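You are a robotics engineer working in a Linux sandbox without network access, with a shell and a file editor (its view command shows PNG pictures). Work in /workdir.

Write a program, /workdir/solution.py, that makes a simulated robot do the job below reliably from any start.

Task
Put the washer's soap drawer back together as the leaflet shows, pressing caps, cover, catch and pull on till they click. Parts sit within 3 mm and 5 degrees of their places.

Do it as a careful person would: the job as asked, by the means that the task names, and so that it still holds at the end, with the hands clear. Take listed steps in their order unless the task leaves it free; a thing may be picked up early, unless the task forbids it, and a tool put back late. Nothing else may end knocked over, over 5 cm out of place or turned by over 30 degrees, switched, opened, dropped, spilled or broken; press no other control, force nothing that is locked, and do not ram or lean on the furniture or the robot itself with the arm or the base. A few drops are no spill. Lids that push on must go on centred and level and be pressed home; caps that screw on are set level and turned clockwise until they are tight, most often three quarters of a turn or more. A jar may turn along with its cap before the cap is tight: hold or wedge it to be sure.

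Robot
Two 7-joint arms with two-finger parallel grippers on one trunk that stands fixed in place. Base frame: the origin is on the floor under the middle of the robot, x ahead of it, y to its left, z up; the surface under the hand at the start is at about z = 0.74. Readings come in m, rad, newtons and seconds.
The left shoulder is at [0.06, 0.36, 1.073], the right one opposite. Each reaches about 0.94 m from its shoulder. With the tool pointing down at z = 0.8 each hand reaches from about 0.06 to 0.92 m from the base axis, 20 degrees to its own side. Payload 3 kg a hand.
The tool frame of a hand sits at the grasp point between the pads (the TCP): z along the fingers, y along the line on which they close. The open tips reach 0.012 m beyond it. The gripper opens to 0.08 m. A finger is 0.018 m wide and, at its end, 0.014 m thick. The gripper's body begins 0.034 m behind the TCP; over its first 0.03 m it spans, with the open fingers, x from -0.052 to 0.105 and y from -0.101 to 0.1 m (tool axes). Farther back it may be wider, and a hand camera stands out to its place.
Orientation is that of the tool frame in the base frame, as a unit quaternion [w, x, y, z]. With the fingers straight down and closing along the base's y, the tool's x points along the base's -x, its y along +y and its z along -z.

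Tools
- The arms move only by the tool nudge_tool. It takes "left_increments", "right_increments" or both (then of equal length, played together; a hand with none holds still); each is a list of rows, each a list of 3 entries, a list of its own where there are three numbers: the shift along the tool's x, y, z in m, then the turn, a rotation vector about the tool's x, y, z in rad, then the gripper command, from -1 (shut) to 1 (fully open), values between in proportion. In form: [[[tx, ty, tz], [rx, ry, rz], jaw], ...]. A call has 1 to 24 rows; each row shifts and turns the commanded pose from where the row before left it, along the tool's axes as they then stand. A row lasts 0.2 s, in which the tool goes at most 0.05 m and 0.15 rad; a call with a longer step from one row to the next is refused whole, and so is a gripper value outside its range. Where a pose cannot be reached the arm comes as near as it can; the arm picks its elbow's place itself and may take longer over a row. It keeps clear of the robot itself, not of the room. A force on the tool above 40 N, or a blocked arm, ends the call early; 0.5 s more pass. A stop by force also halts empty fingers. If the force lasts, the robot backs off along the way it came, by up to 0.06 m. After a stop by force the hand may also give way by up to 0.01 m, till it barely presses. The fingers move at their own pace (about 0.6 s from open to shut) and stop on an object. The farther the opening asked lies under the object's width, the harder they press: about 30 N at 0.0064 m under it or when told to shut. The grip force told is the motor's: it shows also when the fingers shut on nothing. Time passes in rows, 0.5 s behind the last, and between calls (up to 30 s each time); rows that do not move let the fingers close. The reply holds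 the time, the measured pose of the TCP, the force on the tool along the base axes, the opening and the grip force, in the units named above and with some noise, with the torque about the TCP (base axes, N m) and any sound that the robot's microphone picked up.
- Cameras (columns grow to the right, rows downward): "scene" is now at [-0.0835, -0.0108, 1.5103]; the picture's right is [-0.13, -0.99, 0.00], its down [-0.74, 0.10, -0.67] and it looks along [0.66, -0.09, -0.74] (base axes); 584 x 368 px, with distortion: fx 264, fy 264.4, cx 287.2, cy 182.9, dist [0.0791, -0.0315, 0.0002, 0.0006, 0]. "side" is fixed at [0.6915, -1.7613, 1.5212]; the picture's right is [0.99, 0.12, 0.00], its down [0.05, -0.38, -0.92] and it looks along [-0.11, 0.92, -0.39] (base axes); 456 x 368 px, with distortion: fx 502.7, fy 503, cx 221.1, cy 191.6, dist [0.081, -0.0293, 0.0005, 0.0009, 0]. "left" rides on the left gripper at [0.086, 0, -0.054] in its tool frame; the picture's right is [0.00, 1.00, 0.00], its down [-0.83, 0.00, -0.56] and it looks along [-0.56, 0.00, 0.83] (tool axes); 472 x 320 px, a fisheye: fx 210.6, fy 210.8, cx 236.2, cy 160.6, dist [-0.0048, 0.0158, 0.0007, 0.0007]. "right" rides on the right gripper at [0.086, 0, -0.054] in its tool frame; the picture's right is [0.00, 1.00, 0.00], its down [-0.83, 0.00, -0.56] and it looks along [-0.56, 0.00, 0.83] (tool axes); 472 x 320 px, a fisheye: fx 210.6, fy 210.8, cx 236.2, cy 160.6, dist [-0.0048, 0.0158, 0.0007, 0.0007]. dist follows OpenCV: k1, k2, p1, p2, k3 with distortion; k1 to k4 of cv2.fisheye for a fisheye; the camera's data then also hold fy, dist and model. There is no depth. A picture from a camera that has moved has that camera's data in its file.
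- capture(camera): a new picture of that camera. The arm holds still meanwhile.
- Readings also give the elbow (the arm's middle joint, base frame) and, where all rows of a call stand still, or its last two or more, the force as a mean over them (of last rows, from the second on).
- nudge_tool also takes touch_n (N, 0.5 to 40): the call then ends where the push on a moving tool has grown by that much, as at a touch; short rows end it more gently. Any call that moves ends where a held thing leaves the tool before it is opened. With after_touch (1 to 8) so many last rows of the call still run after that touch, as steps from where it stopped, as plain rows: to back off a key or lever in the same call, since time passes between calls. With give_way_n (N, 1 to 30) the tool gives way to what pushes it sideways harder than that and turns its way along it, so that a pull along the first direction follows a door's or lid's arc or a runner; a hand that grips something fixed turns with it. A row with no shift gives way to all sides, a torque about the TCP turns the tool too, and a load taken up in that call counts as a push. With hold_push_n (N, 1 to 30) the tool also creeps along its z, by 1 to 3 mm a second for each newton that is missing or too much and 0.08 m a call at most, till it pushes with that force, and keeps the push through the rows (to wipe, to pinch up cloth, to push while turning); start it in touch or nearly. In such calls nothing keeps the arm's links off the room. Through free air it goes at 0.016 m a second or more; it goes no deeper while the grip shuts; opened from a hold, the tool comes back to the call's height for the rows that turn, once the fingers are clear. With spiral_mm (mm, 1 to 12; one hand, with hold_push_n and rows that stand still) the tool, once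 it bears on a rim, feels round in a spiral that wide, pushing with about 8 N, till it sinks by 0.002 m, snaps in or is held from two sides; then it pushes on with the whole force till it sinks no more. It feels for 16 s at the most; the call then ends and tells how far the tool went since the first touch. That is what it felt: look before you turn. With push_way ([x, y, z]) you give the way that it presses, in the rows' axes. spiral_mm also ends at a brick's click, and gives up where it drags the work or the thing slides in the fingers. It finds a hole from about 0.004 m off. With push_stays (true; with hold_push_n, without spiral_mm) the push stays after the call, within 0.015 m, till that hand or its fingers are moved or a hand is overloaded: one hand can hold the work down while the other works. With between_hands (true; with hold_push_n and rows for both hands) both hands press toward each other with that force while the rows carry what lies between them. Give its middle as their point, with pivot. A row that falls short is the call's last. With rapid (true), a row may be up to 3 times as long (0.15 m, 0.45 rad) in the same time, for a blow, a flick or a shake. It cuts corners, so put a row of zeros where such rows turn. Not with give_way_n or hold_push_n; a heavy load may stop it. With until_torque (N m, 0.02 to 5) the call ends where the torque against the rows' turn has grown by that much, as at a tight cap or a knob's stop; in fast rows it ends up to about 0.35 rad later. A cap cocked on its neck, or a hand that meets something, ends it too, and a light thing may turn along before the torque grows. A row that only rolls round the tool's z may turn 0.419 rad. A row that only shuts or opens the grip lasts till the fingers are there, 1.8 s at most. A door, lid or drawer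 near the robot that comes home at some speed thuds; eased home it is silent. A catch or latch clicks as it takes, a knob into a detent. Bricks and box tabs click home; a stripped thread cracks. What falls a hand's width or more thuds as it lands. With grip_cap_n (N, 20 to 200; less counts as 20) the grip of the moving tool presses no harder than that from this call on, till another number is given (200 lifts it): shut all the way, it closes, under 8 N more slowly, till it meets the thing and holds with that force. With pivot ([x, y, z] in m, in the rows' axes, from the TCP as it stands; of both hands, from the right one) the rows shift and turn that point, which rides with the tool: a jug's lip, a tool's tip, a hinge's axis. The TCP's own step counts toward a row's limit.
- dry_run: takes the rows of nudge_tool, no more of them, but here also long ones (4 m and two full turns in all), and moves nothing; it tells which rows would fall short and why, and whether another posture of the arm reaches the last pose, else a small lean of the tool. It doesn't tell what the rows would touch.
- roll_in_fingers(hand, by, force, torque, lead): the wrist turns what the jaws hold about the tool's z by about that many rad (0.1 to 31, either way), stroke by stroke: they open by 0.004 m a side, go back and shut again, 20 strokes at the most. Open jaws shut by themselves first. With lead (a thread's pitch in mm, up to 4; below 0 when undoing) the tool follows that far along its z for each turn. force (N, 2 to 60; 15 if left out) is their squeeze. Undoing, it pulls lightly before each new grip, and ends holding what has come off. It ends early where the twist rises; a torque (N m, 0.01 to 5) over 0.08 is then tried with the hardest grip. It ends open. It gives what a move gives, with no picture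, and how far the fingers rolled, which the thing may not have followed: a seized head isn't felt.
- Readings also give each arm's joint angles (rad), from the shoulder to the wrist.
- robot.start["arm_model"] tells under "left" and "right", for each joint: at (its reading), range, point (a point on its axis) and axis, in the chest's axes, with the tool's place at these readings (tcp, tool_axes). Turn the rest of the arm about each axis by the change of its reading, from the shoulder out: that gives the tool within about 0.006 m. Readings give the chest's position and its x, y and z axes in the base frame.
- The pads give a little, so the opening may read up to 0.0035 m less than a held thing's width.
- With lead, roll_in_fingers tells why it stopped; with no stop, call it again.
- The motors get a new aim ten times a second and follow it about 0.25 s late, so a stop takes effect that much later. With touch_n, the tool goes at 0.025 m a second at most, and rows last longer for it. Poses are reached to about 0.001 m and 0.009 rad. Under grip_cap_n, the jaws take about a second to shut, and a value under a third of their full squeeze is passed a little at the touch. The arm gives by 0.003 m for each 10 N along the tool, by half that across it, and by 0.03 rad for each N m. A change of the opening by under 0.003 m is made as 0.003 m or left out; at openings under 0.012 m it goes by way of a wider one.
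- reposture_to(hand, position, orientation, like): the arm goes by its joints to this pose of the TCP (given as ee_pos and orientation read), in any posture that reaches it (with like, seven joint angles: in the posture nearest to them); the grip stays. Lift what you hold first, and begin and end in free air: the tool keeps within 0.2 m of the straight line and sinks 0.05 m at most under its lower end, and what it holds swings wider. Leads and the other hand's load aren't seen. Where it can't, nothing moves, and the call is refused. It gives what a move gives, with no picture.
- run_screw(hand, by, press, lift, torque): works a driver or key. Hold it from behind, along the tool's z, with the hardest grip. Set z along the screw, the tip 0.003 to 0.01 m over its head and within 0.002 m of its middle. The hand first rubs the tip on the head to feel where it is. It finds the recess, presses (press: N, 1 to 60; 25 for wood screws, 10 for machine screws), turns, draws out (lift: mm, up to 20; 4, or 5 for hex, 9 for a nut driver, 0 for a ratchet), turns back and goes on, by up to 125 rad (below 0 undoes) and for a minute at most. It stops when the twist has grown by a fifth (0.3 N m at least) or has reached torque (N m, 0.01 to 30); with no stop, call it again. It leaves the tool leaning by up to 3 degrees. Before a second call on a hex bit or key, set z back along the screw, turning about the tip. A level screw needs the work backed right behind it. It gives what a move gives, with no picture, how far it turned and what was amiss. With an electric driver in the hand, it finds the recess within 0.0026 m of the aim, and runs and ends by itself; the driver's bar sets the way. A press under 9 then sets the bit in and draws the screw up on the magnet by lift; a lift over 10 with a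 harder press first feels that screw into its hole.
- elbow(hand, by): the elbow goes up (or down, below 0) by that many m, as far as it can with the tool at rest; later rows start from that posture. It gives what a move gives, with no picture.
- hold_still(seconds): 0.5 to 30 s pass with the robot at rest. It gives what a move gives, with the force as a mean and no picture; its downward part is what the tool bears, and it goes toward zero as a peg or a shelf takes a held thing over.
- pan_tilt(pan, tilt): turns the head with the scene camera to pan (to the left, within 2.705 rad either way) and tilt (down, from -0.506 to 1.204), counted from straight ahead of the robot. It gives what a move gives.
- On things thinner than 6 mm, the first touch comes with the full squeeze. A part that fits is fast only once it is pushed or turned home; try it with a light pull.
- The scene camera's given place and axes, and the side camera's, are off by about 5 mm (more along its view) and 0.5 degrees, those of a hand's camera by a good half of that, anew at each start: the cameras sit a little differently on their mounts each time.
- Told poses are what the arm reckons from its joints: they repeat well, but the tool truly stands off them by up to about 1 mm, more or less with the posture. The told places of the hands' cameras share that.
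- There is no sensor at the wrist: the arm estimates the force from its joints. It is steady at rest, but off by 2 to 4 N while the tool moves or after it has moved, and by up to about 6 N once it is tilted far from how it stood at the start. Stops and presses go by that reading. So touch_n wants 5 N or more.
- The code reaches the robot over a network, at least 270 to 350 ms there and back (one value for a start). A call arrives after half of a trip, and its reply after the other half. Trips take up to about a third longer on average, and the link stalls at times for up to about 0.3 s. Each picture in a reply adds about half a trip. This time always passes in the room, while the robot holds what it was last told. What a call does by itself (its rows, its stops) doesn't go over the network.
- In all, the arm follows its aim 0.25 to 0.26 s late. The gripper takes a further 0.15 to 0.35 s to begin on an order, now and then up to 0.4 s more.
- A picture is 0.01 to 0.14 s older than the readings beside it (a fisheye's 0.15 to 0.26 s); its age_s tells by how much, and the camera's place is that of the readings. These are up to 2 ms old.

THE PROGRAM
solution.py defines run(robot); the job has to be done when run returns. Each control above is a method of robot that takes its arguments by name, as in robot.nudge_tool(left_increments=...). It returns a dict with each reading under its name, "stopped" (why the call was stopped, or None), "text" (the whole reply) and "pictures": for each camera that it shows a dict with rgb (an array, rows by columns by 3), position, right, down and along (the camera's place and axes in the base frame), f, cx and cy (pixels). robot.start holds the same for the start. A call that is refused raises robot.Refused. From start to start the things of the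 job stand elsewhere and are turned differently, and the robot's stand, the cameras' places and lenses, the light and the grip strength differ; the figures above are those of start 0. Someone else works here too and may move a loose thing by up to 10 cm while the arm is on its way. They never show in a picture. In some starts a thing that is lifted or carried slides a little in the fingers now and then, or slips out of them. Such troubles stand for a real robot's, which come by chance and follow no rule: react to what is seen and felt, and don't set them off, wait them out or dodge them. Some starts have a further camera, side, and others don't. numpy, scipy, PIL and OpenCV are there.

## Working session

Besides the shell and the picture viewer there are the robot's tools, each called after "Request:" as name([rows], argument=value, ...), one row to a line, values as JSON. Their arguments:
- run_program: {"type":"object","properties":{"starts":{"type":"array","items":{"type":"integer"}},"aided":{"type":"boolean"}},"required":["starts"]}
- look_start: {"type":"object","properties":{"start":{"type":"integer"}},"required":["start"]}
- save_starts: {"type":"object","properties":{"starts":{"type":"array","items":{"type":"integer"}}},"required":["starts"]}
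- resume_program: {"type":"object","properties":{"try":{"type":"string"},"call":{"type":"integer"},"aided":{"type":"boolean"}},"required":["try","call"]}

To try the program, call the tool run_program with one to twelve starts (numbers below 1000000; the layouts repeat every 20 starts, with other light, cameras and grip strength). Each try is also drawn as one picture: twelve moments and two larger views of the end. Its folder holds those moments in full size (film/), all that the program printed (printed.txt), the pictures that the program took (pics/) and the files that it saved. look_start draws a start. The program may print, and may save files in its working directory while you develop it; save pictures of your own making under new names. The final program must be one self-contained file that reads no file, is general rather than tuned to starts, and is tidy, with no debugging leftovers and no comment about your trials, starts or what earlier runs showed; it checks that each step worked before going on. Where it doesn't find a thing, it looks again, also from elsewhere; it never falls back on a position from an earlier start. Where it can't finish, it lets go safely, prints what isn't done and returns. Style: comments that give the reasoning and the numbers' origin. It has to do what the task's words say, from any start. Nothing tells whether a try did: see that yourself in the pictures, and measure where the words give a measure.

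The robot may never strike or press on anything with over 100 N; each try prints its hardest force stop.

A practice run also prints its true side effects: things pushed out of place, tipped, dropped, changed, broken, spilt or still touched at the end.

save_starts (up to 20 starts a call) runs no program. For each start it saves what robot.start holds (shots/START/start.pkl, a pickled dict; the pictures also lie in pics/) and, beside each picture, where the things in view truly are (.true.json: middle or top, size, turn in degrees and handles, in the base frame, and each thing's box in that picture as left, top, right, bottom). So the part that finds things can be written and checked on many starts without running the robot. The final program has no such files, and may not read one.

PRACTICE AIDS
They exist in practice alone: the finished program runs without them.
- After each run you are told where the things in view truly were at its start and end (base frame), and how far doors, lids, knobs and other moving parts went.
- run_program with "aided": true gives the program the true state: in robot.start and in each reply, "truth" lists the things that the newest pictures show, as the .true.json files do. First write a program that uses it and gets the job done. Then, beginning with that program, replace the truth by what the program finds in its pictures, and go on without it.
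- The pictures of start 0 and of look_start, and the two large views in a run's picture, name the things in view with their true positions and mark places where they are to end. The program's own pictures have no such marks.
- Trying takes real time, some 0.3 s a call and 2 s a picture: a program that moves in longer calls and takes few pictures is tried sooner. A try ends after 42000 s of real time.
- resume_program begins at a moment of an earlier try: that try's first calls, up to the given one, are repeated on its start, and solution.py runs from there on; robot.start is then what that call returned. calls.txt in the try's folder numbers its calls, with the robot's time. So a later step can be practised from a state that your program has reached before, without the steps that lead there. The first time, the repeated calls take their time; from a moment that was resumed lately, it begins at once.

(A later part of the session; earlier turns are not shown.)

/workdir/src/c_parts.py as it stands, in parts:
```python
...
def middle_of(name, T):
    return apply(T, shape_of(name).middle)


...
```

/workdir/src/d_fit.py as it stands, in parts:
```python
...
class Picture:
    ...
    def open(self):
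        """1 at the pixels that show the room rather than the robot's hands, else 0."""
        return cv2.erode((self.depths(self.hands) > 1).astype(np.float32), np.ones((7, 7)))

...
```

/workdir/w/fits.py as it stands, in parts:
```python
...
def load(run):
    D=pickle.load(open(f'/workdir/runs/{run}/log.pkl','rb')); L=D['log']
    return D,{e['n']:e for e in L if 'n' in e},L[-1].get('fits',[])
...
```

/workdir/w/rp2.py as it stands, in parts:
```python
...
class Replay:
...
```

```bash
cd /workdir; cat src/j_job.py; cat w/dlog.py w/dtrace.py w/ddrop.py w/build.py w/sum.py
```

```text
# ----------------------------------------------------------------------------
# The job.
# ----------------------------------------------------------------------------

HOVER = 62 * MM             # a part's foot waits 10 mm over the body's rim, where both cameras see it
PRESS = 25                  # N: the hardest push fit; with the stop's delay it stays under the 40 N limit
# A part is pressed in the middle of its top; the insert on its partition, and the pull 4.5 mm
# farther from the panel's face, which leaves room for the fingers (mm).
PRESS_AT = {"insert": (20.1, 0, 37), "pull": (4.5, 0, 20)}
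# The seats forgive about 1 mm. Round the aim, four more tries are made at this radius (mm) and turn.
PECKS = ((1.2, 0), (1.4, 45), (2.4, 0), (2.4, 45))
ROUNDS = 20                 # carries, looks and fresh starts that one part may take


class Job:
    def __init__(self, robot):
        self.robot, self.hands = robot, Hands(robot)
        self.eyes, self.things = Eyes(self.hands), self.hands.things
        self.unsure = True                  # whether the table has to be surveyed before going on
        self.home, self.presses = False, 0  # whether the part has clicked, or was felt to be right down
        self.mishaps = 0                    # since the last part was taken up
        self.elsewhere = None               # the other place where a lost part may be

    # -- taking and letting go -------------------------------------------------

    def close_on(self, hand, name, grip, grasp):
        """Shuts the fingers; False, with them open again, if they do not hold the part's width."""
        hands = self.hands
        hands.jaws(hand, 0)
        if -min(4.5 * MM, grip.width / 2) < hands.opening(hand) - grip.width < 2.5 * MM:      # the pads give 3.5 mm
            hands.held[hand] = Load(name, grip, squared(grip, grasp))
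            return True
        hands.jaws(hand, grip.opening)
        return False

    def pick(self, name, grip):
        hands, hand = self.hands, grip.hand
        tool = grip.start @ grip.approach
        tips = apply(tool, fingers(WIDEST).corners)[:, 2].min()
        above = apply(grip.start, shape_of(name).corners)[:, 2].max() + 15 * MM - tips
        hands.travel(hand, raised(tool, max(above, hands.table + CRUISE - tips)))
        hands.jaws(hand, grip.opening)
        if hands.feel(hand, raised(tool, above)):
            raise Trouble("the fingers met something")
        part = Guess(name, grip.start, KNOWN)
        self.eyes.fit([part], [hands.picture(hand)], reaches=(6, 4, 3, 2, 2))
        if part.found.sum() < DIM * (part.sought.sum() - 20):
            raise Trouble(f"the {kind(name)} has been moved")
        tool = part.T @ grip.approach
        hands.line(hand, raised(tool, above))
        # Something as flat as a plate is taken with the fingertips just clear of the table, by feel.
        grazing = hands.height(hand, tool) < 2.5 * MM
        left = hands.sink(hand, tool, 8 * MM, 3 * MM * grazing)
        if left > 3 * MM:
            raise Trouble("the fingers met something")
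        if grazing:
            hands.lift(hand, 0.5 * MM)
        if not self.close_on(hand, name, grip, grip.grasp if grip.askew else inv(part.T) @ hands.tool(hand)):
            raise Trouble("the grasp missed")
        del self.things[name]
        hands.lift(hand, 0.03)

    def release(self, hand, T):
        hands, load = self.hands, self.hands.held[hand]
        hands.held[hand], self.things[load.name] = None, T
        hands.jaws(hand, max(load.grip.width + 6 * MM, NARROWEST))
        hands.rise(hand)

    def put_down(self, carry):
        hands, hand = self.hands, carry.grip.hand
        tool = carry.end @ carry.grip.grasp
        hands.travel(hand, raised(tool, CRUISE))
        if hands.sink(hand, tool, 8 * MM, 6 * MM, touch=5) > 20 * MM:
            raise Trouble("the place is taken")
        self.release(hand, carry.end)

    def hand_over(self, carry):
        hands, giver, taker = self.hands, carry.grip.hand, carry.taker.hand

        def meeting(back):
            return hands.tool(giver) @ inv(hands.held[giver].grasp) @ carry.taker.grasp @ shift(z=-back)

        hands.travel(giver, carry.end @ carry.grip.grasp)
        hands.jaws(taker, carry.taker.opening)
        hands.follow(taker, hands.clear_way(taker, meeting(0.1)))
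        leaving = taker
        try:
            hands.line(taker, meeting(0.045))
            pictures = [hands.picture(hand) for hand in (giver, taker)]
            self.eyes.in_fingers(giver, pictures, slack=(0.2, 2))
            part = Guess(carry.name, hands.tool(giver) @ inv(hands.held[giver].grasp), (2, 2, 2, 1, 1, 1))
            self.eyes.fit([part], pictures, reaches=(5, 3, 2, 2), slack=[2, 0.2])
            tool = part.T @ carry.taker.grasp
            hands.line(taker, tool @ shift(z=-0.035))
            if hands.feel(taker, tool) or not self.close_on(taker, carry.name, carry.taker, carry.taker.grasp):
                raise Trouble("the other hand missed the part")
            leaving, hands.held[giver] = giver, None
            hands.jaws(giver, carry.grip.width + 20 * MM)
        finally:
            hands.line(leaving, hands.tool(leaving) @ shift(z=-0.1))
        hands.rise(giver)
        hands.park(giver)

    # -- fitting ---------------------------------------------------------------

    def align(self, carry):
        """Holds a part over its seat, going by two cameras that see both it and the body.

        Gives the part's pose at the seat.
        """
        hands, eyes, name, hand = self.hands, self.eyes, carry.name, carry.grip.hand
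        base = SEATS[name].base
        place = inv(self.things[base]) @ carry.end

        def waiting():
            end = self.things[base] @ place
            return raised(end, hands.table + HOVER - end[2, 3])

        hands.travel(hand, raised(waiting() @ hands.held[hand].grasp, 30 * MM))
        picture = hands.picture(hand)
        eyes.in_fingers(hand, [picture])
        eyes.locate_body([picture])
        hands.travel(hand, raised(waiting() @ hands.held[hand].grasp, 25 * MM))
        hands.line(hand, waiting() @ hands.held[hand].grasp)
        # The hand's own camera shows least well what lies along its view: the other looks across it.
        across = heading_of(hands.tool(hand)[:3, 1])
        way = eyes.watch(other(hand), name, waiting(), lambda heading: 2 * np.sin(heading - across) ** 2)
        for _ in range(3):
            eyes.relate(hand, base, [hands.picture(h) for h in (hand, other(hand))[:1 + bool(way)]])
            if farthest(name, hands.tool(hand) @ inv(hands.held[hand].grasp), waiting()) < 2 * MM:
                break
            hands.line(hand, waiting() @ hands.held[hand].grasp)
        if way:
            hands.follow(other(hand), way[::-1])
        return self.things[base] @ place

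    def enter(self, name, hand, end, offsets):
        """Lowers a part toward its seat, aimed off by one offset after the other, till it goes in.

        Gives the height that is left, or None. A part that stops midway has swung in the fingers.
        """
        hands, travel = self.hands, SEATS[name].travel * MM
        tool, clicks, left = end @ hands.held[hand].grasp, hands.clicks, travel + 1 * MM
        for offset in offsets:
            aim = shift(*end[:3, :3] @ offset) @ tool
            if offset.any():
                hands.lift(hand, 4 * MM)
                hands.line(hand, raised(aim, left + 4 * MM))
            left = hands.sink(hand, aim, left + 1 * MM, 4 * MM, touch=7, speed=0.015)
            if left < np.clip(0.6 * travel, 5 * MM, 11 * MM) or hands.clicks > clicks:
                return left
            if left < travel - 6 * MM:
                break
        hands.line(hand, raised(hands.tool(hand), hands.table + HOVER - end[2, 3] - left), 0.03)
        return None

    def insert(self, carry):
        """Puts a part into its seat. Where it stands on an edge, it feels round for the way in."""
        hands, name, hand = self.hands, carry.name, carry.grip.hand
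        for radius, first in PECKS:
            end, clicks = self.align(carry), hands.clicks
            if name == "pull":
                hands.sink(hand, end @ hands.held[hand].grasp, 2 * MM, speed=0.015)
                return self.release(hand, seat_of(self.things, name))
            ring = [radius * MM * turn(z=(first + heading) * DEG)[:3, 0] for heading in (90, 270, 0, 180)]
            left = self.enter(name, hand, end, [np.zeros(3), *ring])
            if left is not None:
                if kind(name) in CLICKING and hands.clicks == clicks:
                    hands.feel(hand, raised(hands.tool(hand), -left - 12 * MM), PRESS, 0.01)
                self.home = hands.clicks > clicks if kind(name) in CLICKING else left < 2.5 * MM
                return self.release(hand, end)
            carry = carry._replace(end=end)
        raise Trouble("the part does not go in")

    def press(self, name):
        """Presses a part home with the tips of the shut fingers."""
        hands, seat = self.hands, seat_of(self.things, name)
        top = np.array(PRESS_AT.get(name, (0, 0, shape_of(name).hi[2] / MM))) * MM + (0, 0, TIP)
        spot = apply(raised(seat, off_seat(self.things, name).up), top)
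        tools = np.array([shift(*spot) @ turn(z=heading_of(seat[:3, 0]) + yaw * DEG) @ DOWN for yaw in range(0, 360, 30)])
        relief, planner = hands.relief(**{name: None}), Planner(hands, name)
        room = np.minimum(relief.clearance(fingers(0), tools, 1), relief.clearance(PALM, tools, 5))
        efforts = np.array([planner.efforts(hand, tools, room > 3 * MM) for hand in HANDS])
        if not np.isfinite(efforts).any():
            raise Trouble("no room to press")
        side, i = np.unravel_index(np.argmin(efforts), efforts.shape)
        hand, clicks = HANDS[side], hands.clicks
        hands.travel(hand, raised(tools[i], CRUISE - hands.height(hand, tools[i])))
        hands.jaws(hand, 0)
        hands.sink(hand, tools[i], 5 * MM, 4 * MM)
        clicking = kind(name) in CLICKING
        hands.feel(hand, raised(hands.tool(hand), -20 * MM), PRESS + 2 * self.presses if clicking else 12, 0.01)
        self.home = hands.clicks > clicks if clicking else (hands.tool(hand)[2, 3] - apply(seat, top)[2]) < 2.5 * MM
        self.presses += 1
        hands.rise(hand)

    def carry_on(self, name, load):
        """The next carry for a part that is in a hand. After two mishaps with it, it is laid down."""
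        planner, grips = Planner(self.hands, load.name), [load.grip._replace(askew=False)]
        carry = load.name == name and self.mishaps < 2 and planner.toward_seat(grips)
        carry = carry or planner.aside([load.grip._replace(grasp=load.grasp)])
        if not carry:
            raise Trouble("nowhere to put the part")
        return carry

    def advance(self, name):
        """Does the next thing that a part needs; True once it is seen to sit in its place."""
        hands, eyes = self.hands, self.eyes
        load = next((load for load in hands.held.values() if load), None)
        if load:
            carry = self.carry_on(name, load)
        else:
            if not eyes.inspect(name):          # it was not where the cameras were aimed
                eyes.inspect(name)
            near, up, angle = off_seat(self.things, name)
            if near:
                # A click may have gone unheard: then the part stays right down under hard presses.
                if (self.home and up < 4 * MM and angle < 5 * DEG) or (self.presses >= 2 and up < 1.5 * MM):
                    eyes.fit_in(name)
                    return True
                if self.presses < 3:
                    self.press(name)
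                    return False
            carry = next_carry(hands, name, [n for n in SEATS if n in self.things and n not in eyes.fitted])
            self.home, self.presses, self.mishaps = False, 0, 0
            self.pick(carry.name, carry.grip)
        {"seat": self.insert, "table": self.put_down, "pass": self.hand_over}[carry.goal](carry)
        return False

    def look_round(self, name):
        """Surveys the table. A part that is not on it is sought by turns at its seat and where it was."""
        things, last = self.things, self.things.get(name)
        self.eyes.survey()
        self.unsure = False
        if name not in things and not any(self.hands.held.values()):
            things[name] = seat_of(things, name) if self.elsewhere is None else self.elsewhere
            self.elsewhere = last

    def fit_part(self, name):
        self.home, self.presses, self.elsewhere = False, 0, None
        for _ in range(ROUNDS):
            try:
                for hand in HANDS:
                    self.hands.rise(hand)
                if self.unsure:
                    self.look_round(name)
                if self.advance(name):
                    return True
            except Slip:
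                pass
            except (Trouble, self.robot.Refused):
                self.unsure, self.mishaps = True, self.mishaps + 1
        return False

    def finish(self):
        """Lays down what is still held and takes the hands away."""
        hands = self.hands
        for hand in HANDS:
            try:
                if hands.held[hand]:
                    self.put_down(self.carry_on(None, hands.held[hand]))
                hands.rise(hand)
                hands.park(hand)
            except (Trouble, self.robot.Refused) as trouble:
                print(f"The {hand} hand could not be put away: {trouble}.")


def run(robot):
    job = Job(robot)
    for step, name in enumerate(SEATS):
        if not job.fit_part(name):
            print(f"Not fitted: {', '.join(list(SEATS)[step:])}.")
            break
    job.finish()
import pickle, time, traceback
np.set_printoptions(precision=2,suppress=True,linewidth=200)
S6=np.array([1e3,1e3,1e3,57.3,57.3,57.3])
NAMES={'white dispenser body':'body','long grey divider':'divider','short green divider':'green','orange liquid gate':'gate','light blue softener insert':'insert','white front panel':'panel','purple siphon cap':'cap','light blue softener cover':'cover','red release catch':'catch','silver drawer pull':'pull','wooden drying rack':'rack','leaflet':'leaflet'}
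def true_pose(t):
    n=NAMES[t['name']]; R=turn(z=t['yaw']*DEG)
    if n=='cap' and t['tilt']>45: R=R@turn(y=-np.pi/2)
    return shift(*t['centre'])@R@shift(*-SHAPES[n].middle)@shift(z=-0.008*(n=='rack'))
_out=open('out.txt','w')
def say(*a): print(*a,file=_out,flush=True)
class Spy:
    """passes calls on and logs them"""
    def __init__(s,r): s.r=r; s.start=r.start; s.Refused=r.Refused; s.log=[]; s.n=0; s.tag=''; s.truth=list(r.start.get('truth',[])); s.last=r.start
    def __getattr__(s,name):
        f=getattr(s.r,name)
        def call(**kw):
            try: out=f(**kw)
            except s.Refused as e: say(f'  [{s.n}] REFUSED',name,str(e)[:200]); raise
            s.n+=1
            e={'n':s.n,'call':name,'kw':kw,'tag':s.tag,'out':out}
            if name=='capture':
                e['opening']=s.last.get(kw['camera']+'_opening'); s.truth=out.get('truth',[])
            elif 'time' in out and 'left_opening' in out: s.last=out
            s.log.append(e)
            if out.get('heard'): say(f'  [{s.n}] heard',out['heard'])
            if out.get('stopped') and 'as much as was asked' not in out['stopped']: say(f'  [{s.n}] STOP',out['stopped'][:200])
            if 'short' in out['text']: say(f'  [{s.n}] SHORT',[l for l in out['text'].split('\n') if 'short' in l])
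            return out
        return call
    def save(s): pickle.dump({'start':s.start,'log':s.log},open('log.pkl','wb'))
T0=time.time(); _infs=[0]; _fits=[]; _J=[None]
def _wrap(cls,name,after=None,before=None):
    f=getattr(cls,name)
    def g(self,*a,**k):
        if before: before(self,*a,**k)
        r=f(self,*a,**k)
        if after: after(self,r,*a,**k)
        return r
    setattr(cls,name,g)
def _n(): return _J[0].robot.n
def _truth(name,T):
    """error against the newest truth, where there is one"""
    Us=[true_pose(t) for t in _J[0].robot.truth if NAMES.get(t['name'])==kind(name)]
    if not Us: return ''
    m=shape_of(name).middle; d=min((apply(T,m)-apply(U,m) for U in Us),key=np.linalg.norm)
    return f'err {np.round(d*1e3,1)}'
def _after_fit(self,r,guesses,pictures,**how):
    import sys
    who=sys._getframe(2).f_code.co_name
    if who=='in_fingers': _infs[0]=max(_infs[0],guesses[0].support)
    if who in('judge','in_fingers') or (who=='relate' and len(guesses)==1): return
    for g in guesses:
        say(f'  [{_n()}] {who} fit',g.name,'moved',np.round(step_between(g.prior,g.T)*S6,1),'sup',g.found/(g.sought+1e-9),g.sought.astype(int),_truth(g.name,g.T))
    _keep([(g.name,g.T) for g in guesses],pictures)
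def _keep(items,pictures):
    h=_J[0].hands
    _fits.append(dict(n=_n(),items=items,pics=[(p.n,p.hand,p.camera.copy()) for p in pictures],things=dict(h.things),mounts=dict(h.mounts),table=h.table))
_wrap(Eyes,'fit',_after_fit)
_snaps={}
def _after_pic(self,r,hand):
    r.n=self.robot.n; h,e=self,_J[0].eyes
    _snaps[r.n]=dict(things=dict(h.things),held={k:v and (v.name,tuple(v.grip),v.grasp) for k,v in h.held.items()},asked=dict(h.asked),table=h.table,mounts=dict(h.mounts),fitted=dict(e.fitted),facing=e.facing)
_wrap(Hands,'picture',_after_pic)
_best={}
def _after_judge(self,r,name,T,pictures,spread=None): _best.setdefault(name,[]).append(r)
_wrap(Eyes,'judge',_after_judge)
def _merits(name):
    L=[s for s in _best.pop(name,[]) if s.T is not None]; T=_J[0].things.get(name)
    if T is None: return 'LOST %.2f'%max([s.merit for s in L]+[0])
    near=lambda s:apart(s.T@shift(*shape_of(name).middle),T@shift(*shape_of(name).middle))[0]<0.005 and s.T[:3,2]@T[:3,2]>0.95 and (len(twins(name))>1 or s.T[:3,0]@T[:3,0]>0.9)
    return '%.2f/%.2f'%(max([s.merit for s in L if near(s)]+[0]),max([s.merit for s in L if not near(s)]+[0]))
def _after_rec(self,r,names,pictures):
    say(f'[{_n()}] survey',' '.join(f'{n}:{_merits(n)}' for n in names))
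_wrap(Eyes,'recognise',_after_rec)
def _before_near(self,name,pictures,enough=0): self._pics=pictures; self._was=self.things[name]
_wrap(Eyes,'nearby',before=_before_near)
_wrap(Eyes,'inspect',before=lambda self,name:_best.pop(name,None))
_wrap(Eyes,'locate_body',before=lambda self,p:_best.pop('body',None))
def _after_fallen(self,r,name,pictures): say(f'  [{_n()}] HUNT {name} {r.merit:.2f}',r.T is not None and f'up {r.T[2,:3]} z {(middle_of(name,r.T)[2]-self.hands.table)*1e3:.0f} '+_truth(name,r.T),f't={time.time()-T0:.0f}')
_wrap(Eyes,'fallen',_after_fallen)
_accept=Eyes.accept
def _acc(self,name,s):
    pictures=self._pics; was=self.things[name]
    _keep([(name,s.T if s.T is not None else was)],pictures)
    _accept(self,name,s); T=s.T
    say(f'  [{_n()}] locate {name} {_merits(name)} moved {np.linalg.norm(middle_of(name,T)-middle_of(name,was))*1e3:.1f} up {T[2,:3]}',_truth(name,T))
    if name in SEATS and SEATS[name].base in self.things:
        o=off_seat(self.things,name)
        if o.near: say(f'  [{_n()}] at seat up {o.up*1e3:.1f} {o.angle/DEG:.1f}° clicked {_J[0].home} presses {_J[0].presses}')
Eyes.accept=_acc
def _after_inf(self,r,hand,pictures,slack=None):
    l=self.hands.held[hand]; T=self.hands.tool(hand)@inv(l.grasp); _keep([(l.name,T)],pictures)
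    say(f'  [{_n()}] in fingers {_infs[0]:.2f} off nominal',np.round(step_between(l.grasp,l.grip.grasp)*S6,1),_truth(l.name,T))
_wrap(Eyes,'in_fingers',_after_inf,lambda *a,**k:_infs.__setitem__(0,0))
def _after_cal(self,r): say('  mounts',*[np.round(step_between(np.eye(4),m)*S6,2) for m in self.hands.mounts.values()],'table %.4f'%self.hands.table)
_wrap(Eyes,'calibrate',_after_cal)
def _after_watch(self,r,hand,name,T,d):
    if not r: say('  NO OBSERVER')
_wrap(Eyes,'watch',_after_watch)
def _after_sink(self,r,hand,goal,entry,beyond=0,**k):
    say(f'  [{_n()}] sink left {r*1e3:.1f} xy',np.round((self.tool(hand)-goal)[:2,3]*1e3,1),'stop' if self.state['stopped'] else '')
_wrap(Hands,'sink',_after_sink)
def _after_close(self,r,hand,name,grip,grasp): say(f'  [{_n()}] close {r} {self.hands.opening(hand)*1e3:.1f} of {grip.width*1e3:.1f}')
_wrap(Job,'close_on',_after_close)
def _say_carry(self,c):
    lean=lambda T:round(np.arcsin(np.clip(T[2,0],-1,1))/DEG); g=c.grip
    say(f'[{_n()}] CARRY {c.name} {g.hand} pitch {lean(g.start@g.approach)}>{lean(c.end@g.grasp)} {c.goal} askew {g.askew} width {g.width*1e3:.0f} open {g.opening*1e3:.0f} t={time.time()-T0:.0f}')
for _m in('insert','put_down','hand_over'): _wrap(Job,_m,before=_say_carry)
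_wrap(Job,'press',before=lambda self,name:say(f'[{_n()}] PRESS {name}'))
_wrap(Job,'pick',before=lambda self,name,g:say(f'[{_n()}] pick {name}'))
_wrap(Job,'fit_part',lambda self,r,name:say(f'[{_n()}] {"DONE" if r else "FAILED"} {name} t={time.time()-T0:.0f}'))
def _trouble(self,msg):
    import sys
    f=sys._getframe(1); L=[]
    while f and len(L)<7:
        if f.f_code.co_name!='g': L.append(f.f_code.co_name)
        f=f.f_back
    say(f'[{_n()}] TROUBLE {msg} in','<'.join(L[:4])); Exception.__init__(self,msg)
Trouble.__init__=_trouble
_states=[]
def _before_adv(self,name):
    h,e=self.hands,self.eyes
    _states.append(dict(n=_n(),name=name,things=dict(h.things),held={k:v and (v.name,tuple(v.grip),v.grasp) for k,v in h.held.items()},asked=dict(h.asked),table=h.table,mounts=dict(h.mounts),fitted=dict(e.fitted),facing=e.facing,clicked=self.home,presses=self.presses))
_wrap(Job,'advance',before=_before_adv)
_init=Job.__init__
def _job_init(self,robot):
    _init(self,robot); _J[0]=self
Job.__init__=_job_init
_run=run
def run(robot):
    spy=Spy(robot)
    try: _run(spy)
    except Exception: say(traceback.format_exc()); print('CRASH')
    say('end',spy.n,round(time.time()-T0))
    spy.log.append({'fits':_fits,'states':_states,'snaps':_snaps}); spy.save()
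# practice only: lets go of each part once, somewhere on its way to the seat
_rng=[None]; _dropped={}
_follow=Hands.follow
def _drop_follow(self,hand,poses):
    import sys
    load=self.held[hand]
    if _rng[0] is None: _rng[0]=np.random.default_rng(int(abs(self.robot.start['left_ee_pos'][0])*1e4))
    who=sys._getframe(2).f_code.co_name
    if poses and load and who=='align' and load.name not in _dropped:
        _dropped[load.name]=True
        if _rng[0].random()<DROP_CHANCE:
            far=np.array([np.linalg.norm((T-poses[-1])[:2,3]) for T in poses])
            k=max(8,int(np.argmax(far<=_rng[0].uniform(*DROP_RANGE)+1e-4)))
            _follow(self,hand,poses[:k+1]); say(f'[{_n()}] DROP {load.name} {far[k]*1e3:.0f} mm from the seat')
            self.held[hand]=None; self.jaws(hand,load.grip.width+0.02); self.held[hand]=load; self.jaws(hand,0)
    return _follow(self,hand,poses)
Hands.follow=_drop_follow
DROP_CHANCE=0.5; DROP_RANGE=(0.0,0.25)
_fit_part=Job.fit_part
def _go_on(self,name):
    ok=SEATS[name].base in ('body',*self.eyes.fitted) and _fit_part(self,name)
    if not ok:
        if any(self.hands.held.values()): self.finish()
        self.unsure=True
    return ok or name!='divider'
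Job.fit_part=_go_on
ROUNDS=9
"""python3 w/build.py [dev files...]: joins src into solution.py, with dev files appended"""
import glob,sys
s=''.join(open(f).read() for f in sorted(glob.glob('/workdir/src/[a-z]_*.py')))
for f in sys.argv[1:]: s+='\n\n'+open(f'/workdir/w/{f}.py').read()
compile(s,'solution.py','exec'); open('/workdir/solution.py','w').write(s); print(len(s.splitlines()),'lines')
"""python3 w/sum.py NNN: short account of each try"""
import glob,sys,re
for d in sorted(glob.glob(f'/workdir/runs/{sys.argv[1]}_start*'),key=lambda d:int(d.split('start')[1])):
    out=[]
    for l in open(d+'/out.txt'):
        n=re.search(r'\[(\d+)\]',l); n=n and n.group(1)
        if 'CARRY' in l: w=l.split(); out.append(f'{w[2]}{"~" if w[8]=="True" else ""}:{w[6]}@{n}' if w[6]!='seat' else f'{w[2]}@{n}')
        elif 'TROUBLE' in l: out.append(f'\n   !!{n} '+l.split('TROUBLE ')[1].strip().replace('<advance','').replace('<fit_part','').replace('<run','')+';')
        elif 'DROP' in l: out.append(f'\n   DROP@{n} '+' '.join(l.split()[2:4]))
        elif 'HUNT' in l: out.append(f'hunt@{n}:'+l.split()[3])
        elif 'PRESS' in l: out.append('press')
        elif 'heard' in l: out.append('*'+l.split('heard')[1].strip())
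        elif 'sink left' in l and out and 'stop' in l: out.append(l.split()[3].split('.')[0])
        elif 'DONE' in l: out.append('|')
        elif 'NO OBS' in l or 'REFUSED' in l or 'SHORT' in l or 'FAILED' in l or 'Error' in l or l.startswith('end'): out.append(l.strip()[:110])
        elif 'LOST' in l: out.append('LOST:'+','.join(re.findall(r'(\w+):LOST',l)))
    print(d.split('start')[1],' '.join(out)[:int(sys.argv[2]) if len(sys.argv)>2 else 1200])
```

```bash
cd /workdir; cat w/rp2.py w/rp.py w/fits.py w/sub.py; cat w/t10.py
```

```text
"""faithful replay of logged pictures"""
exec(open('/workdir/w/rp.py').read())
class Replay:
    def __init__(s,run):
        s.D,s.calls,s.fits=load(run); s.start=s.D['start']; s.states=s.D['log'][-1].get('states',[]); s.snaps=s.D['log'][-1].get('snaps',{})
        s.h=Hands(s); s.E=Eyes(s.h); s.last={}; st=s.start
        for n,e in s.calls.items():
            if e['call']!='capture' and 'left_opening' in e['out']: st=e['out']
            s.last[n]=st
    def capture(s,camera): return s.calls[s.at]['out']
    def goto(s,n):
        """the state that the program had when it took picture n"""
        p=s.snaps[n]; h=s.h; h.things.clear(); h.things.update(p['things']); h.mounts.update(p['mounts']); h.table=p['table']; h.asked=dict(p['asked'])
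        h.held={k:v and Load(v[0],Grip(*v[1]),v[2]) for k,v in p['held'].items()}; s.E.fitted=dict(p['fitted']); s.E.facing=p['facing']; h.state=s.last[n]
    def pic(s,n):
        s.at=n; s.h.state=s.last[n]; p=s.h.picture(s.calls[n]['kw']['camera']); p.n=n; return p
    def use(s,f):
        h=s.h; h.things.clear(); h.things.update(f['things']); h.mounts.update(f['mounts']); h.table=f['table']
        st=[t for t in s.states if t['n']<f['n']]
        if st: s.E.fitted=dict(st[-1]['fitted']); s.E.facing=st[-1]['facing']
        return [s.pic(n) for n,_,_ in f['pics']]
    def err(s,n,name,T):
        Us=[t['centre'] for t in s.calls[n]['out'].get('truth',[]) if NAMES.get(t['name'])==kind(name)]
        if not Us: return None
        return min((apply(T,shape_of(name).middle)-U for U in Us),key=np.linalg.norm)*1e3
exec(open('/workdir/w/fits.py').read().split("if __name__")[0])
import time
class R: pass
def state(run,n,name):
    D,calls,fits=load(run); f=[f for f in fits if f['n']==n and f['items'][0][0]==name][-1]
    st=[s for s in D['log'][-1]['states'] if s['n']<n][-1]
    r=R(); r.start=D['start']; h=Hands(r); E=Eyes(h); h.things.update(f['things']); h.mounts.update(f['mounts']); h.table=f['table']; E.fitted=st['fitted']; E.facing=st['facing']
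    if name in st['things']: h.things[name]=st['things'][name]
    P=[picture(calls,pn,h.mounts) for pn,_,_ in f['pics']]
    t=[t for t in calls[n]['out'].get('truth',[]) if NAMES.get(t['name'])==kind(name)]
    return h,E,P,t
def used(p,E,name,T,c,half,size=520,reach=3):
    """tile with the edge points used: green found, red not"""
    im=tile(p,[],c,half,size); o=Outline(shape_of(name),T,p,[(shape_of(n),B) for n,B in E.things.items() if n!=name]+p.hands)
    if len(o)<2: return im
    tg,nr,con=o.measure(T,reach); miss,_,_=edge_rows(o,T,tg,nr); w=edge_weights(miss,con,reach); at,_=o.in_picture(T)
    d=np.linalg.norm(c-p.camera[:3,3]); z=unit(c-p.camera[:3,3]); x=unit(np.cross(z,(0,0,1))); y=np.cross(z,x)
    r=p.rays(at); Q=p.camera[:3,3]+r*(d/(r@z))[:,None]-c
    for u,k in zip(np.c_[Q@x,Q@y]*size/(2*half)+size/2-.5,w):
        if abs(u).max()<2000: cv2.circle(im,(int(u[0]*16),int(u[1]*16)),14,(int(255*(1-k)),int(255*k),0),-1,cv2.LINE_AA,4)
    return im
"""python3 w/fits.py RUN n[:half][:i] ...: overlay of the fits made after these calls (i-th of them)"""
exec(open('/workdir/w/lib.py').read())
def load(run):
    D=pickle.load(open(f'/workdir/runs/{run}/log.pkl','rb')); L=D['log']
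    return D,{e['n']:e for e in L if 'n' in e},L[-1].get('fits',[])
def picture(calls,n,mounts):
    e=calls[n]; h=e['kw']['camera']; p=Picture(e['out']['pictures'][h],h,mounts); p.n=n
    p.hands=[(CHIN,p.tool),(fingers(e['opening']),p.tool)]
    return p
def tile(p,items,c,half,size=400,dots=True):
    d=np.linalg.norm(c-p.camera[:3,3]); z=unit(c-p.camera[:3,3]); x=unit(np.cross(z,(0,0,1))); y=np.cross(z,x)
    g=(np.arange(size)-size/2+.5)*2*half/size
    im=cv2.remap(p.rgb,p.project(c+g[None,:,None]*x+g[:,None,None]*y).astype(np.float32),None,cv2.INTER_CUBIC)
    lo,hi=np.percentile(im,[0.5,99.8]); im=np.clip((im-lo)/(hi-lo+1)*255,0,255).astype(np.uint8)
    for k,(n,T) in enumerate(items if dots else []):
        px=all_edges(shape_of(n),T,p)
        if not len(px): continue
        r=p.rays(px); r=r[r@z>0.1]; Q=p.camera[:3,3]+r*(d/(r@z))[:,None]-c
        for u in np.c_[Q@x,Q@y]*size/(2*half)+size/2-.5:
            if abs(u).max()<2000: cv2.circle(im,(int(u[0]*16),int(u[1]*16)),8,[(255,0,255),(255,255,0),(0,255,255)][k%3],-1,cv2.LINE_AA,4)
    return im
if __name__=='__main__':
    D,calls,fits=load(sys.argv[1]); ims=[];lab=[]
    for a in sys.argv[2:]:
        n,half,i=(a.split(':')+['',''])[:3]
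        f=[f for f in fits if f['n']==int(n)][int(i or -1)]
        for pn,h,cam in f['pics']:
            p=picture(calls,pn,f['mounts']); p.slip=inv(p.camera)@cam
            name,T=f['items'][0]; sh=shape_of(name)
            ims.append(tile(p,f['items'],apply(T,sh.middle),float(half or 0)*MM or 0.03+0.6*np.max(sh.hi-sh.lo))); lab.append(f'{n} pic{pn} {h}')
    sheet(ims,lab,'w/m.png',min(4,len(ims)))
def sub(f,a,b):
    f='/workdir/'+(f if '/' in f else f'src/{f}.py'); s=open(f).read(); assert s.count(a)==1,(f,a[:60],s.count(a)); open(f,'w').write(s.replace(a,b))
def between(f,a,z,b):
    """replaces from a up to (not including) z"""
    f='/workdir/'+(f if '/' in f else f'src/{f}.py'); s=open(f).read(); assert s.count(a)==1,(f,a[:60],s.count(a)); i=s.index(a); j=s.index(z,i+1) if z else len(s); open(f,'w').write(s[:i]+b+s[j:])
"""replays a survey and a hunt on old pictures"""
exec(open('/workdir/w/rp2.py').read())
import time
R=Replay('013_start16'); st=R.states[0]; h,E=R.h,R.E
h.things.update(st['things']); h.mounts.update(st['mounts']); h.table=st['table']; E.facing=st['facing']
ns=[n for n,e in R.calls.items() if e['call']=='capture' and 48<n<68]; P=[R.pic(n) for n in ns]; print(ns)
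t=time.time(); h.things.pop('divider'); E.recognise(SEARCH_ORDER,P); print(time.time()-t,list(h.things))
for n in h.things: print(n,round(E.recheck(n,h.things[n],P).merit,2),end=' ')
h.things['divider']=seat_of(h.things,'divider'); c=middle_of('divider',h.things['divider'])
P=sorted(P,key=lambda p:np.linalg.norm(p.camera[:3,3]-c))[:4]
t=time.time(); s=E.fallen('divider',P); print(time.time()-t,s.merit,s.T[2],R.err(P[0].n,'divider',s.T))
sheet([tile(p,[('divider',s.T)],c,0.2) for p in P],['']*4,'w/m.png',4)
```

```bash
cd /workdir; grep -n -A22 "CARRY pull" runs/014_start121/out.txt | cut -c1-220 | head -60
```

```text
208:[480] CARRY pull right pitch 0>0 seat askew False width 17 open 41 t=1541
209-  [482] in fingers 0.67 off nominal [ 1.7 -0.5  0.6  0.3 -0.4  0.2] err [-0.   0.4 -1.4]
210-  [482] locate body 0.89/0.00 moved 2.2 up [-0.  0.  1.] err [ 0.4  0.8 -0.7]
211-  [487] in fingers 0.73 off nominal [ 2.5 -0.9 -0.2  0.7 -0.7  0. ] err [1.  0.9 0. ]
212-  [487] relate fit pull moved [-0.3 -0.1 -0.3 -0.1  0.2 -0. ] sup [0.6  0.93] [172 141] err [ 0.9  1.2 -0.3]
213-  [487] relate fit body moved [-0.5  0.  -0.1  0.1 -0.1  0. ] sup [0.92 0.74] [546 485] err [ 1.   2.2 -0.7]
214-  [487] relate fit panel moved [ 1.5  0.6  0.  -0.   0.  -0.2] sup [0.46 0.59] [164 213] err [ 0.2  1.7 -0.5]
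215-  [488] STOP stopped in row 1 (right hand): the force on the tool passed its limit at 46 N (the readings are from after the stop); the commanded pose is now the measured one
216-[488] TROUBLE the hand was stopped in line<align<insert<advance
217-[507] survey leaflet:0.93/0.00 body:0.87/0.00
218-[507] survey rack:0.93/0.00
219:[507] CARRY pull right pitch 0>0 seat askew False width 17 open 41 t=1625
220-  [509] in fingers 0.69 off nominal [ 1.8 -0.4  0.5  0.7 -1.1 -0.1] err [ 0.8  0.7 -0.5]
221-  [509] locate body 0.89/0.00 moved 3.6 up [0. 0. 1.] err [-0.2  2.  -0.8]
222-  [514] in fingers 0.74 off nominal [ 2.  -0.5 -0.3  0.7 -1.1 -0. ] err [ 1.   0.7 -0.2]
223-  [514] relate fit pull moved [-0.2 -0.1 -0.4 -0.2  0.2 -0. ] sup [0.63 0.95] [171 132] err [ 0.9  0.9 -0.6]
224-  [514] relate fit body moved [-0.1  0.  -0.2  0.   0.   0. ] sup [0.92 0.78] [546 488] err [ 1.   2.2 -1.1]
225-  [514] relate fit panel moved [ 0.8  0.3  0.  -0.   0.   0. ] sup [0.51 0.46] [162 170] err [ 0.8  1.8 -0.6]
226-  [515] STOP stopped in row 1 (right hand): the force on the tool passed its limit at 47 N (the readings are from after the stop); the commanded pose is now the measured one
227-[515] TROUBLE the hand was stopped in line<align<insert<advance
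228-[534] survey leaflet:0.96/0.00 body:0.86/0.00
229-[534] survey rack:0.91/0.00
230:[534] CARRY pull right pitch 0>1 table askew False width 17 open 41 t=1705
231-  [538] sink left 0.2 xy [ 0.7 -0.3] stop
232-  [545] locate pull 0.90/0.62 moved 1.0 up [0.01 0.   1.  ] err [ 0.6  0.9 -1.1]
233-[545] pick pull
234-  [549] pick fit pull moved [ 0.2 -0.2  0.4 -0.  -0.  -0. ] sup [0.87] [210] err [ 0.7  0.7 -0.7]
235-  [553] sink left -0.1 xy [-0.2 -0.4] 
236-  [554] close True 16.0 of 17.0
237:[555] CARRY pull right pitch 0>0 seat askew False width 17 open 41 t=1746
238-  [558] in fingers 0.68 off nominal [ 0.4 -0.4 -0.4  0.6 -0.9 -0.3] err [ 0.3  1.1 -0.6]
239-  [558] locate body 0.88/0.00 moved 4.5 up [0. 0. 1.] err [-0.1  2.8 -0.5]
240-  [563] in fingers 0.71 off nominal [ 0.9 -0.7 -0.2  0.9 -0.9 -0.2] err [ 0.6  0.4 -0.4]
241-  [563] relate fit pull moved [-0.2 -0.1  0.1  0.   0.2 -0. ] sup [0.59 0.95] [177 156] err [ 0.5  0.6 -0.3]
242-  [563] relate fit body moved [ 0.1  0.1  0.1  0.   0.  -0. ] sup [0.91 0.74] [553 480] err [ 0.6  1.4 -0.8]
243-  [563] relate fit panel moved [ 1.   0.3 -0.  -0.   0.1  0.4] sup [0.66 0.48] [168 161] err [ 0.5  0.1 -0.6]
244-  [564] STOP stopped in row 1 (right hand): the force on the tool passed its limit at 46 N (the readings are from after the stop); the commanded pose is now the measured one
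245-[564] TROUBLE the hand was stopped in line<align<insert<advance
246-[583] survey leaflet:0.91/0.00 body:0.85/0.00
247-[583] survey rack:0.92/0.00
248:[583] CARRY pull right pitch 0>0 seat askew False width 17 open 41 t=1828
249-  [585] in fingers 0.71 off nominal [ 0.6 -0.6 -0.2  2.  -1.6  0. ] err [ 0.5  0.7 -1.7]
250-  [585] locate body 0.82/0.00 moved 4.5 up [0. 0. 1.] err [ 0.3  2.9 -0.7]
251-  [590] in fingers 0.78 off nominal [ 1.  -0.3 -1.3  2.1 -1.5  0. ] err [ 1.2  0.2 -0.1]
252-  [590] relate fit pull moved [-0.3 -0.  -0.1 -0.   0.8 -0. ] sup [0.71 0.95] [172 163] err [ 1.2  0.4 -0.2]
253-  [590] relate fit body moved [-0.1  0.  -0.   0.   0.   0. ] sup [0.92 0.72] [540 482] err [ 0.7  2.  -0.9]
254-  [590] relate fit panel moved [ 0.5 -0.  -0.  -0.   0.   0. ] sup [0.68 0.62] [161 164] err [ 1.   0.2 -0.5]
255-  [591] STOP stopped in row 1 (right hand): the force on the tool passed its limit at 45 N (the readings are from after the stop); the commanded pose is now the measured one
256-[591] TROUBLE the hand was stopped in line<align<insert<advance
257-[610] survey leaflet:0.94/0.00 body:0.85/0.00
258-[610] survey rack:0.92/0.00
259:[610] CARRY pull right pitch 0>2 table askew False width 17 open 41 t=1903
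260-  [614] sink left 0.8 xy [-0.2 -0.1] stop
261-  [621] locate pull 0.93/0.64 moved 1.1 up [0.01 0.   1.  ] err [ 1.1  1.1 -1.1]
262-[621] pick pull
263-  [625] pick fit pull moved [ 0.2 -0.3  0.5 -0.2 -0.1 -0. ] sup [0.88] [213] err [ 1.3  0.8 -0.6]
264-  [629] sink left -0.2 xy [-0.2 -0.5] 
265-  [630] close True 16.0 of 17.0
266:[631] CARRY pull right pitch 0>0 seat askew False width 17 open 41 t=1940
267-  [634] in fingers 0.70 off nominal [ 0.  -0.6 -0.  -0.  -0.7  0.3] err [ 0.7  1.2 -0.5]
```

```bash
cd /workdir; cat > w/calls.py <<'E'
"""python3 w/calls.py RUN a b: poses and forces of calls"""
import pickle,sys,numpy as np
np.set_printoptions(precision=1,suppress=True,linewidth=200)
L=pickle.load(open(f'/workdir/runs/{sys.argv[1]}/log.pkl','rb'))['log']
for e in L:
    if 'n' in e and int(sys.argv[2])<=e['n']<=int(sys.argv[3]):
        o=e['out']
        if e['call']=='capture': print(e['n'],'capture',e['kw']); continue
        h=[h for h in('left','right') if h+'_increments' in e['kw']]; h=h[0] if h else e['kw'].get('hand','left')
        rows=e['kw'].get(h+'_increments',[])
        print(e['n'],h,len(rows),'sum',np.sum([r[0] for r in rows],0)*1e3,{k:v for k,v in e['kw'].items() if 'incr' not in k},'pos',np.array(o[h+'_ee_pos'])*1e3,'F',np.array(o[h+'_ft_force']),'op %.1f'%(o[h+'_opening']*1e3),str(o['stopped'] or '')[:60],o.get('heard') or '')
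E
python3 w/calls.py 014_start121 480 490; python3 w/calls.py 014_start129 581 600; python3 w/fits.py 014_start121 487:70
```

```text
480 right 3 sum [ -0.2   0.2 -30. ] {} pos [747.2 -11.6 795.7] F [-0.9  0.2 -0.5] op 16.0  
481 right 24 sum [ 44.  128.4 -62.1] {} pos [ 575.7 -143.3  859.2] F [-0.7  1.4  0.2] op 16.0  
482 capture {'camera': 'right'}
483 right 1 sum [-2.8 -0.   5.6] {} pos [ 572.4 -144.1  852.9] F [-1.1  0.2  0.5] op 16.0  
484 right 3 sum [ 0.2 -0.5 24.3] {} pos [ 573.7 -143.6  837.7] F [-5.6 -4.9 23.3] op 16.0  
485 left 16 sum [-452.3 -272.9  263.9] {} pos [574.3  34.1 925. ] F [-1.1  1.6 -0.5] op 80.0  
486 capture {'camera': 'right'}
487 capture {'camera': 'left'}
488 right 1 sum [-1.3  1.2  9.7] {} pos [ 576.2 -142.9  837.6] F [-0.3  0.8  4.7] op 16.0 stopped in row 1 (right hand): the force on the tool passed  
489 right 2 sum [  0.2   0.1 -13.8] {} pos [ 575.6 -143.1  850.2] F [-1.7  0.1 -0.9] op 16.0  
490 right 24 sum [ 349.8  211.8 -160.2] {} pos [ 419.5 -575.7 1018.3] F [ 0.1  0.  -0.7] op 16.0  
581 right 3 sum [ -0.    0.2 -30. ] {} pos [ 824.3 -156.6  797.3] F [ 0.4  1.2 -0.7] op 16.0  
582 right 12 sum [266.8  80.1 -61.7] {} pos [610.2  18.8 858.9] F [-0.2  0.9 -0.7] op 16.0  
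583 capture {'camera': 'right'}
584 right 1 sum [-0.9  0.1  4.3] {} pos [611.3  19.9 854.9] F [0.7 0.1 0.2] op 16.0  
585 right 3 sum [-0.3 -1.5 25.3] {} pos [611.9  18.6 837.8] F [-2.1 -2.  18.1] op 16.0  
586 left 19 sum [-421.8   10.4  118.2] {} pos [692.3 174.5 928.3] F [-0.2  1.4  2.7] op 79.9  
587 capture {'camera': 'right'}
588 capture {'camera': 'left'}
589 right 1 sum [ 1.  -0.2  9. ] {} pos [612.8  20.3 835.5] F [ 0.  -0.3 26.3] op 17.0  
590 capture {'camera': 'right'}
591 capture {'camera': 'left'}
592 right 1 sum [ 0.8 -2.   7.5] {} pos [611.4  19.7 826. ] F [ 0.8 -0.8  4.4] op 17.2 stopped in row 1 (right hand): the force on the tool passed  
593 right 3 sum [  0.2   2.2 -25.2] {} pos [610.7  19.  850. ] F [-0.3  0.3 -0.2] op 16.0  
594 right 24 sum [  64.7 -581.2 -195.9] {} pos [ 420.6 -576.5 1018.3] F [0.4 0.  0.2] op 16.0  
595 left 14 sum [290.  -29.1 -92.8] {} pos [496.3 440.2 972.9] F [-1.1  0.7  1. ] op 79.9  
596 capture {'camera': 'left'}
597 left 8 sum [-213.2   -9.   -72.2] {} pos [726.5 440.3 972.3] F [-1.7  0.7  0.9] op 79.9  
598 capture {'camera': 'left'}
599 left 8 sum [   0.7 -290.3   -0.6] {} pos [725.9 150.4 973.8] F [0.1 0.3 2.2] op 79.9  
600 capture {'camera': 'left'}
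```

View /workdir/w/m.png

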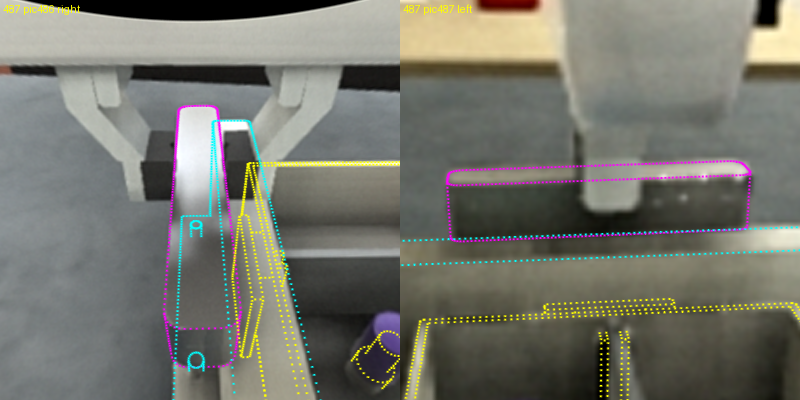

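```bash
cd /workdir; grep -A14 "CARRY cover" runs/014_start124/out.txt | cut -c1-200 | head -12;  grep -E "^\s*\[(35[0-9]|37[0-9])\]" runs/014_start124/out.txt | cut -c1-200; cat > /tmp/a.py <<'E'
exec(open('/workdir/w/rp2.py').read())
for run,n in(('014_start124',378),('014_start125',473)):
    R=Replay(run); st=[s for s in R.states if s['n']>=n][0]; print(st['n'],{k:np.round(middle_of(k,T),3) for k,T in st['things'].items() if k in('cover','leaflet','body')},st['things']['cover'][2,:3])
E
python3 /tmp/a.py; python3 w/fits.py 014_start124 359:90
```

```text
[335] CARRY cover right pitch 0>0 seat askew False width 7 open 31 t=1182
  [338] in fingers 0.69 off nominal [ 2.2  0.9 -0.7 -0.7  0.5  0. ] err [-0.6  0.8  0.1]
  [338] locate body 0.81/0.00 moved 1.0 up [-0. -0.  1.] err [-0.1  1.2  0.4]
  [343] in fingers 0.70 off nominal [ 1.8  1.6  0.7 -0.   0.5  0.2] err [ 0.1  1.7 -0.5]
  [343] relate fit cover moved [0.1 0.2 0.1 0.3 0.  0.1] sup [0.75 0.74] [231 140] err [ 0.2  1.8 -0.4]
  [343] relate fit body moved [ 0.1 -0.   0.   0.  -0.  -0. ] sup [0.8  0.83] [673 774] err [-0.3  1.4  0.2]
  [343] relate fit insert moved [-0.6  0.1 -0.  -0.  -0.   0.5] sup [0.44 0.61] [140  37] err [ 0.2  0.6 -0.1]
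  [347] sink left 3.5 xy [0.7 0.5] stop
  [348] heard snap
  [355] locate body 0.82/0.00 moved 0.4 up [ 0.   -0.01  1.  ] err [-0.3  1.1 -0.1]
  [359] HUNT cover 0.17 up [-0.31 -0.03  0.95] z 33 err [ -0.3  -0.8 -18.2] t=1258
[359] TROUBLE the cover is not where it was in accept<_acc<inspect<advance
  [355] locate body 0.82/0.00 moved 0.4 up [ 0.   -0.01  1.  ] err [-0.3  1.1 -0.1]
  [359] HUNT cover 0.17 up [-0.31 -0.03  0.95] z 33 err [ -0.3  -0.8 -18.2] t=1258
[359] TROUBLE the cover is not where it was in accept<_acc<inspect<advance
[378] survey leaflet:0.94/0.00 body:0.86/0.00
[378] survey rack:0.93/0.00 panel:0.93/0.00 cover:0.56/0.56 catch:0.93/0.00 pull:0.93/0.00
[378] TROUBLE no view of the cover in look<inspect<advance<fit_part
378 {'leaflet': array([1.  , 0.02, 0.87]), 'body': array([ 0.62, -0.  ,  0.77]), 'cover': array([1.1 , 0.53, 0.76])} [ 0.   -0.54 -0.84]
473 {'leaflet': array([0.95, 0.04, 0.87]), 'body': array([ 0.47, -0.06,  0.77]), 'cover': array([1.02, 0.6 , 0.75])} [-0.  0. -1.]
```

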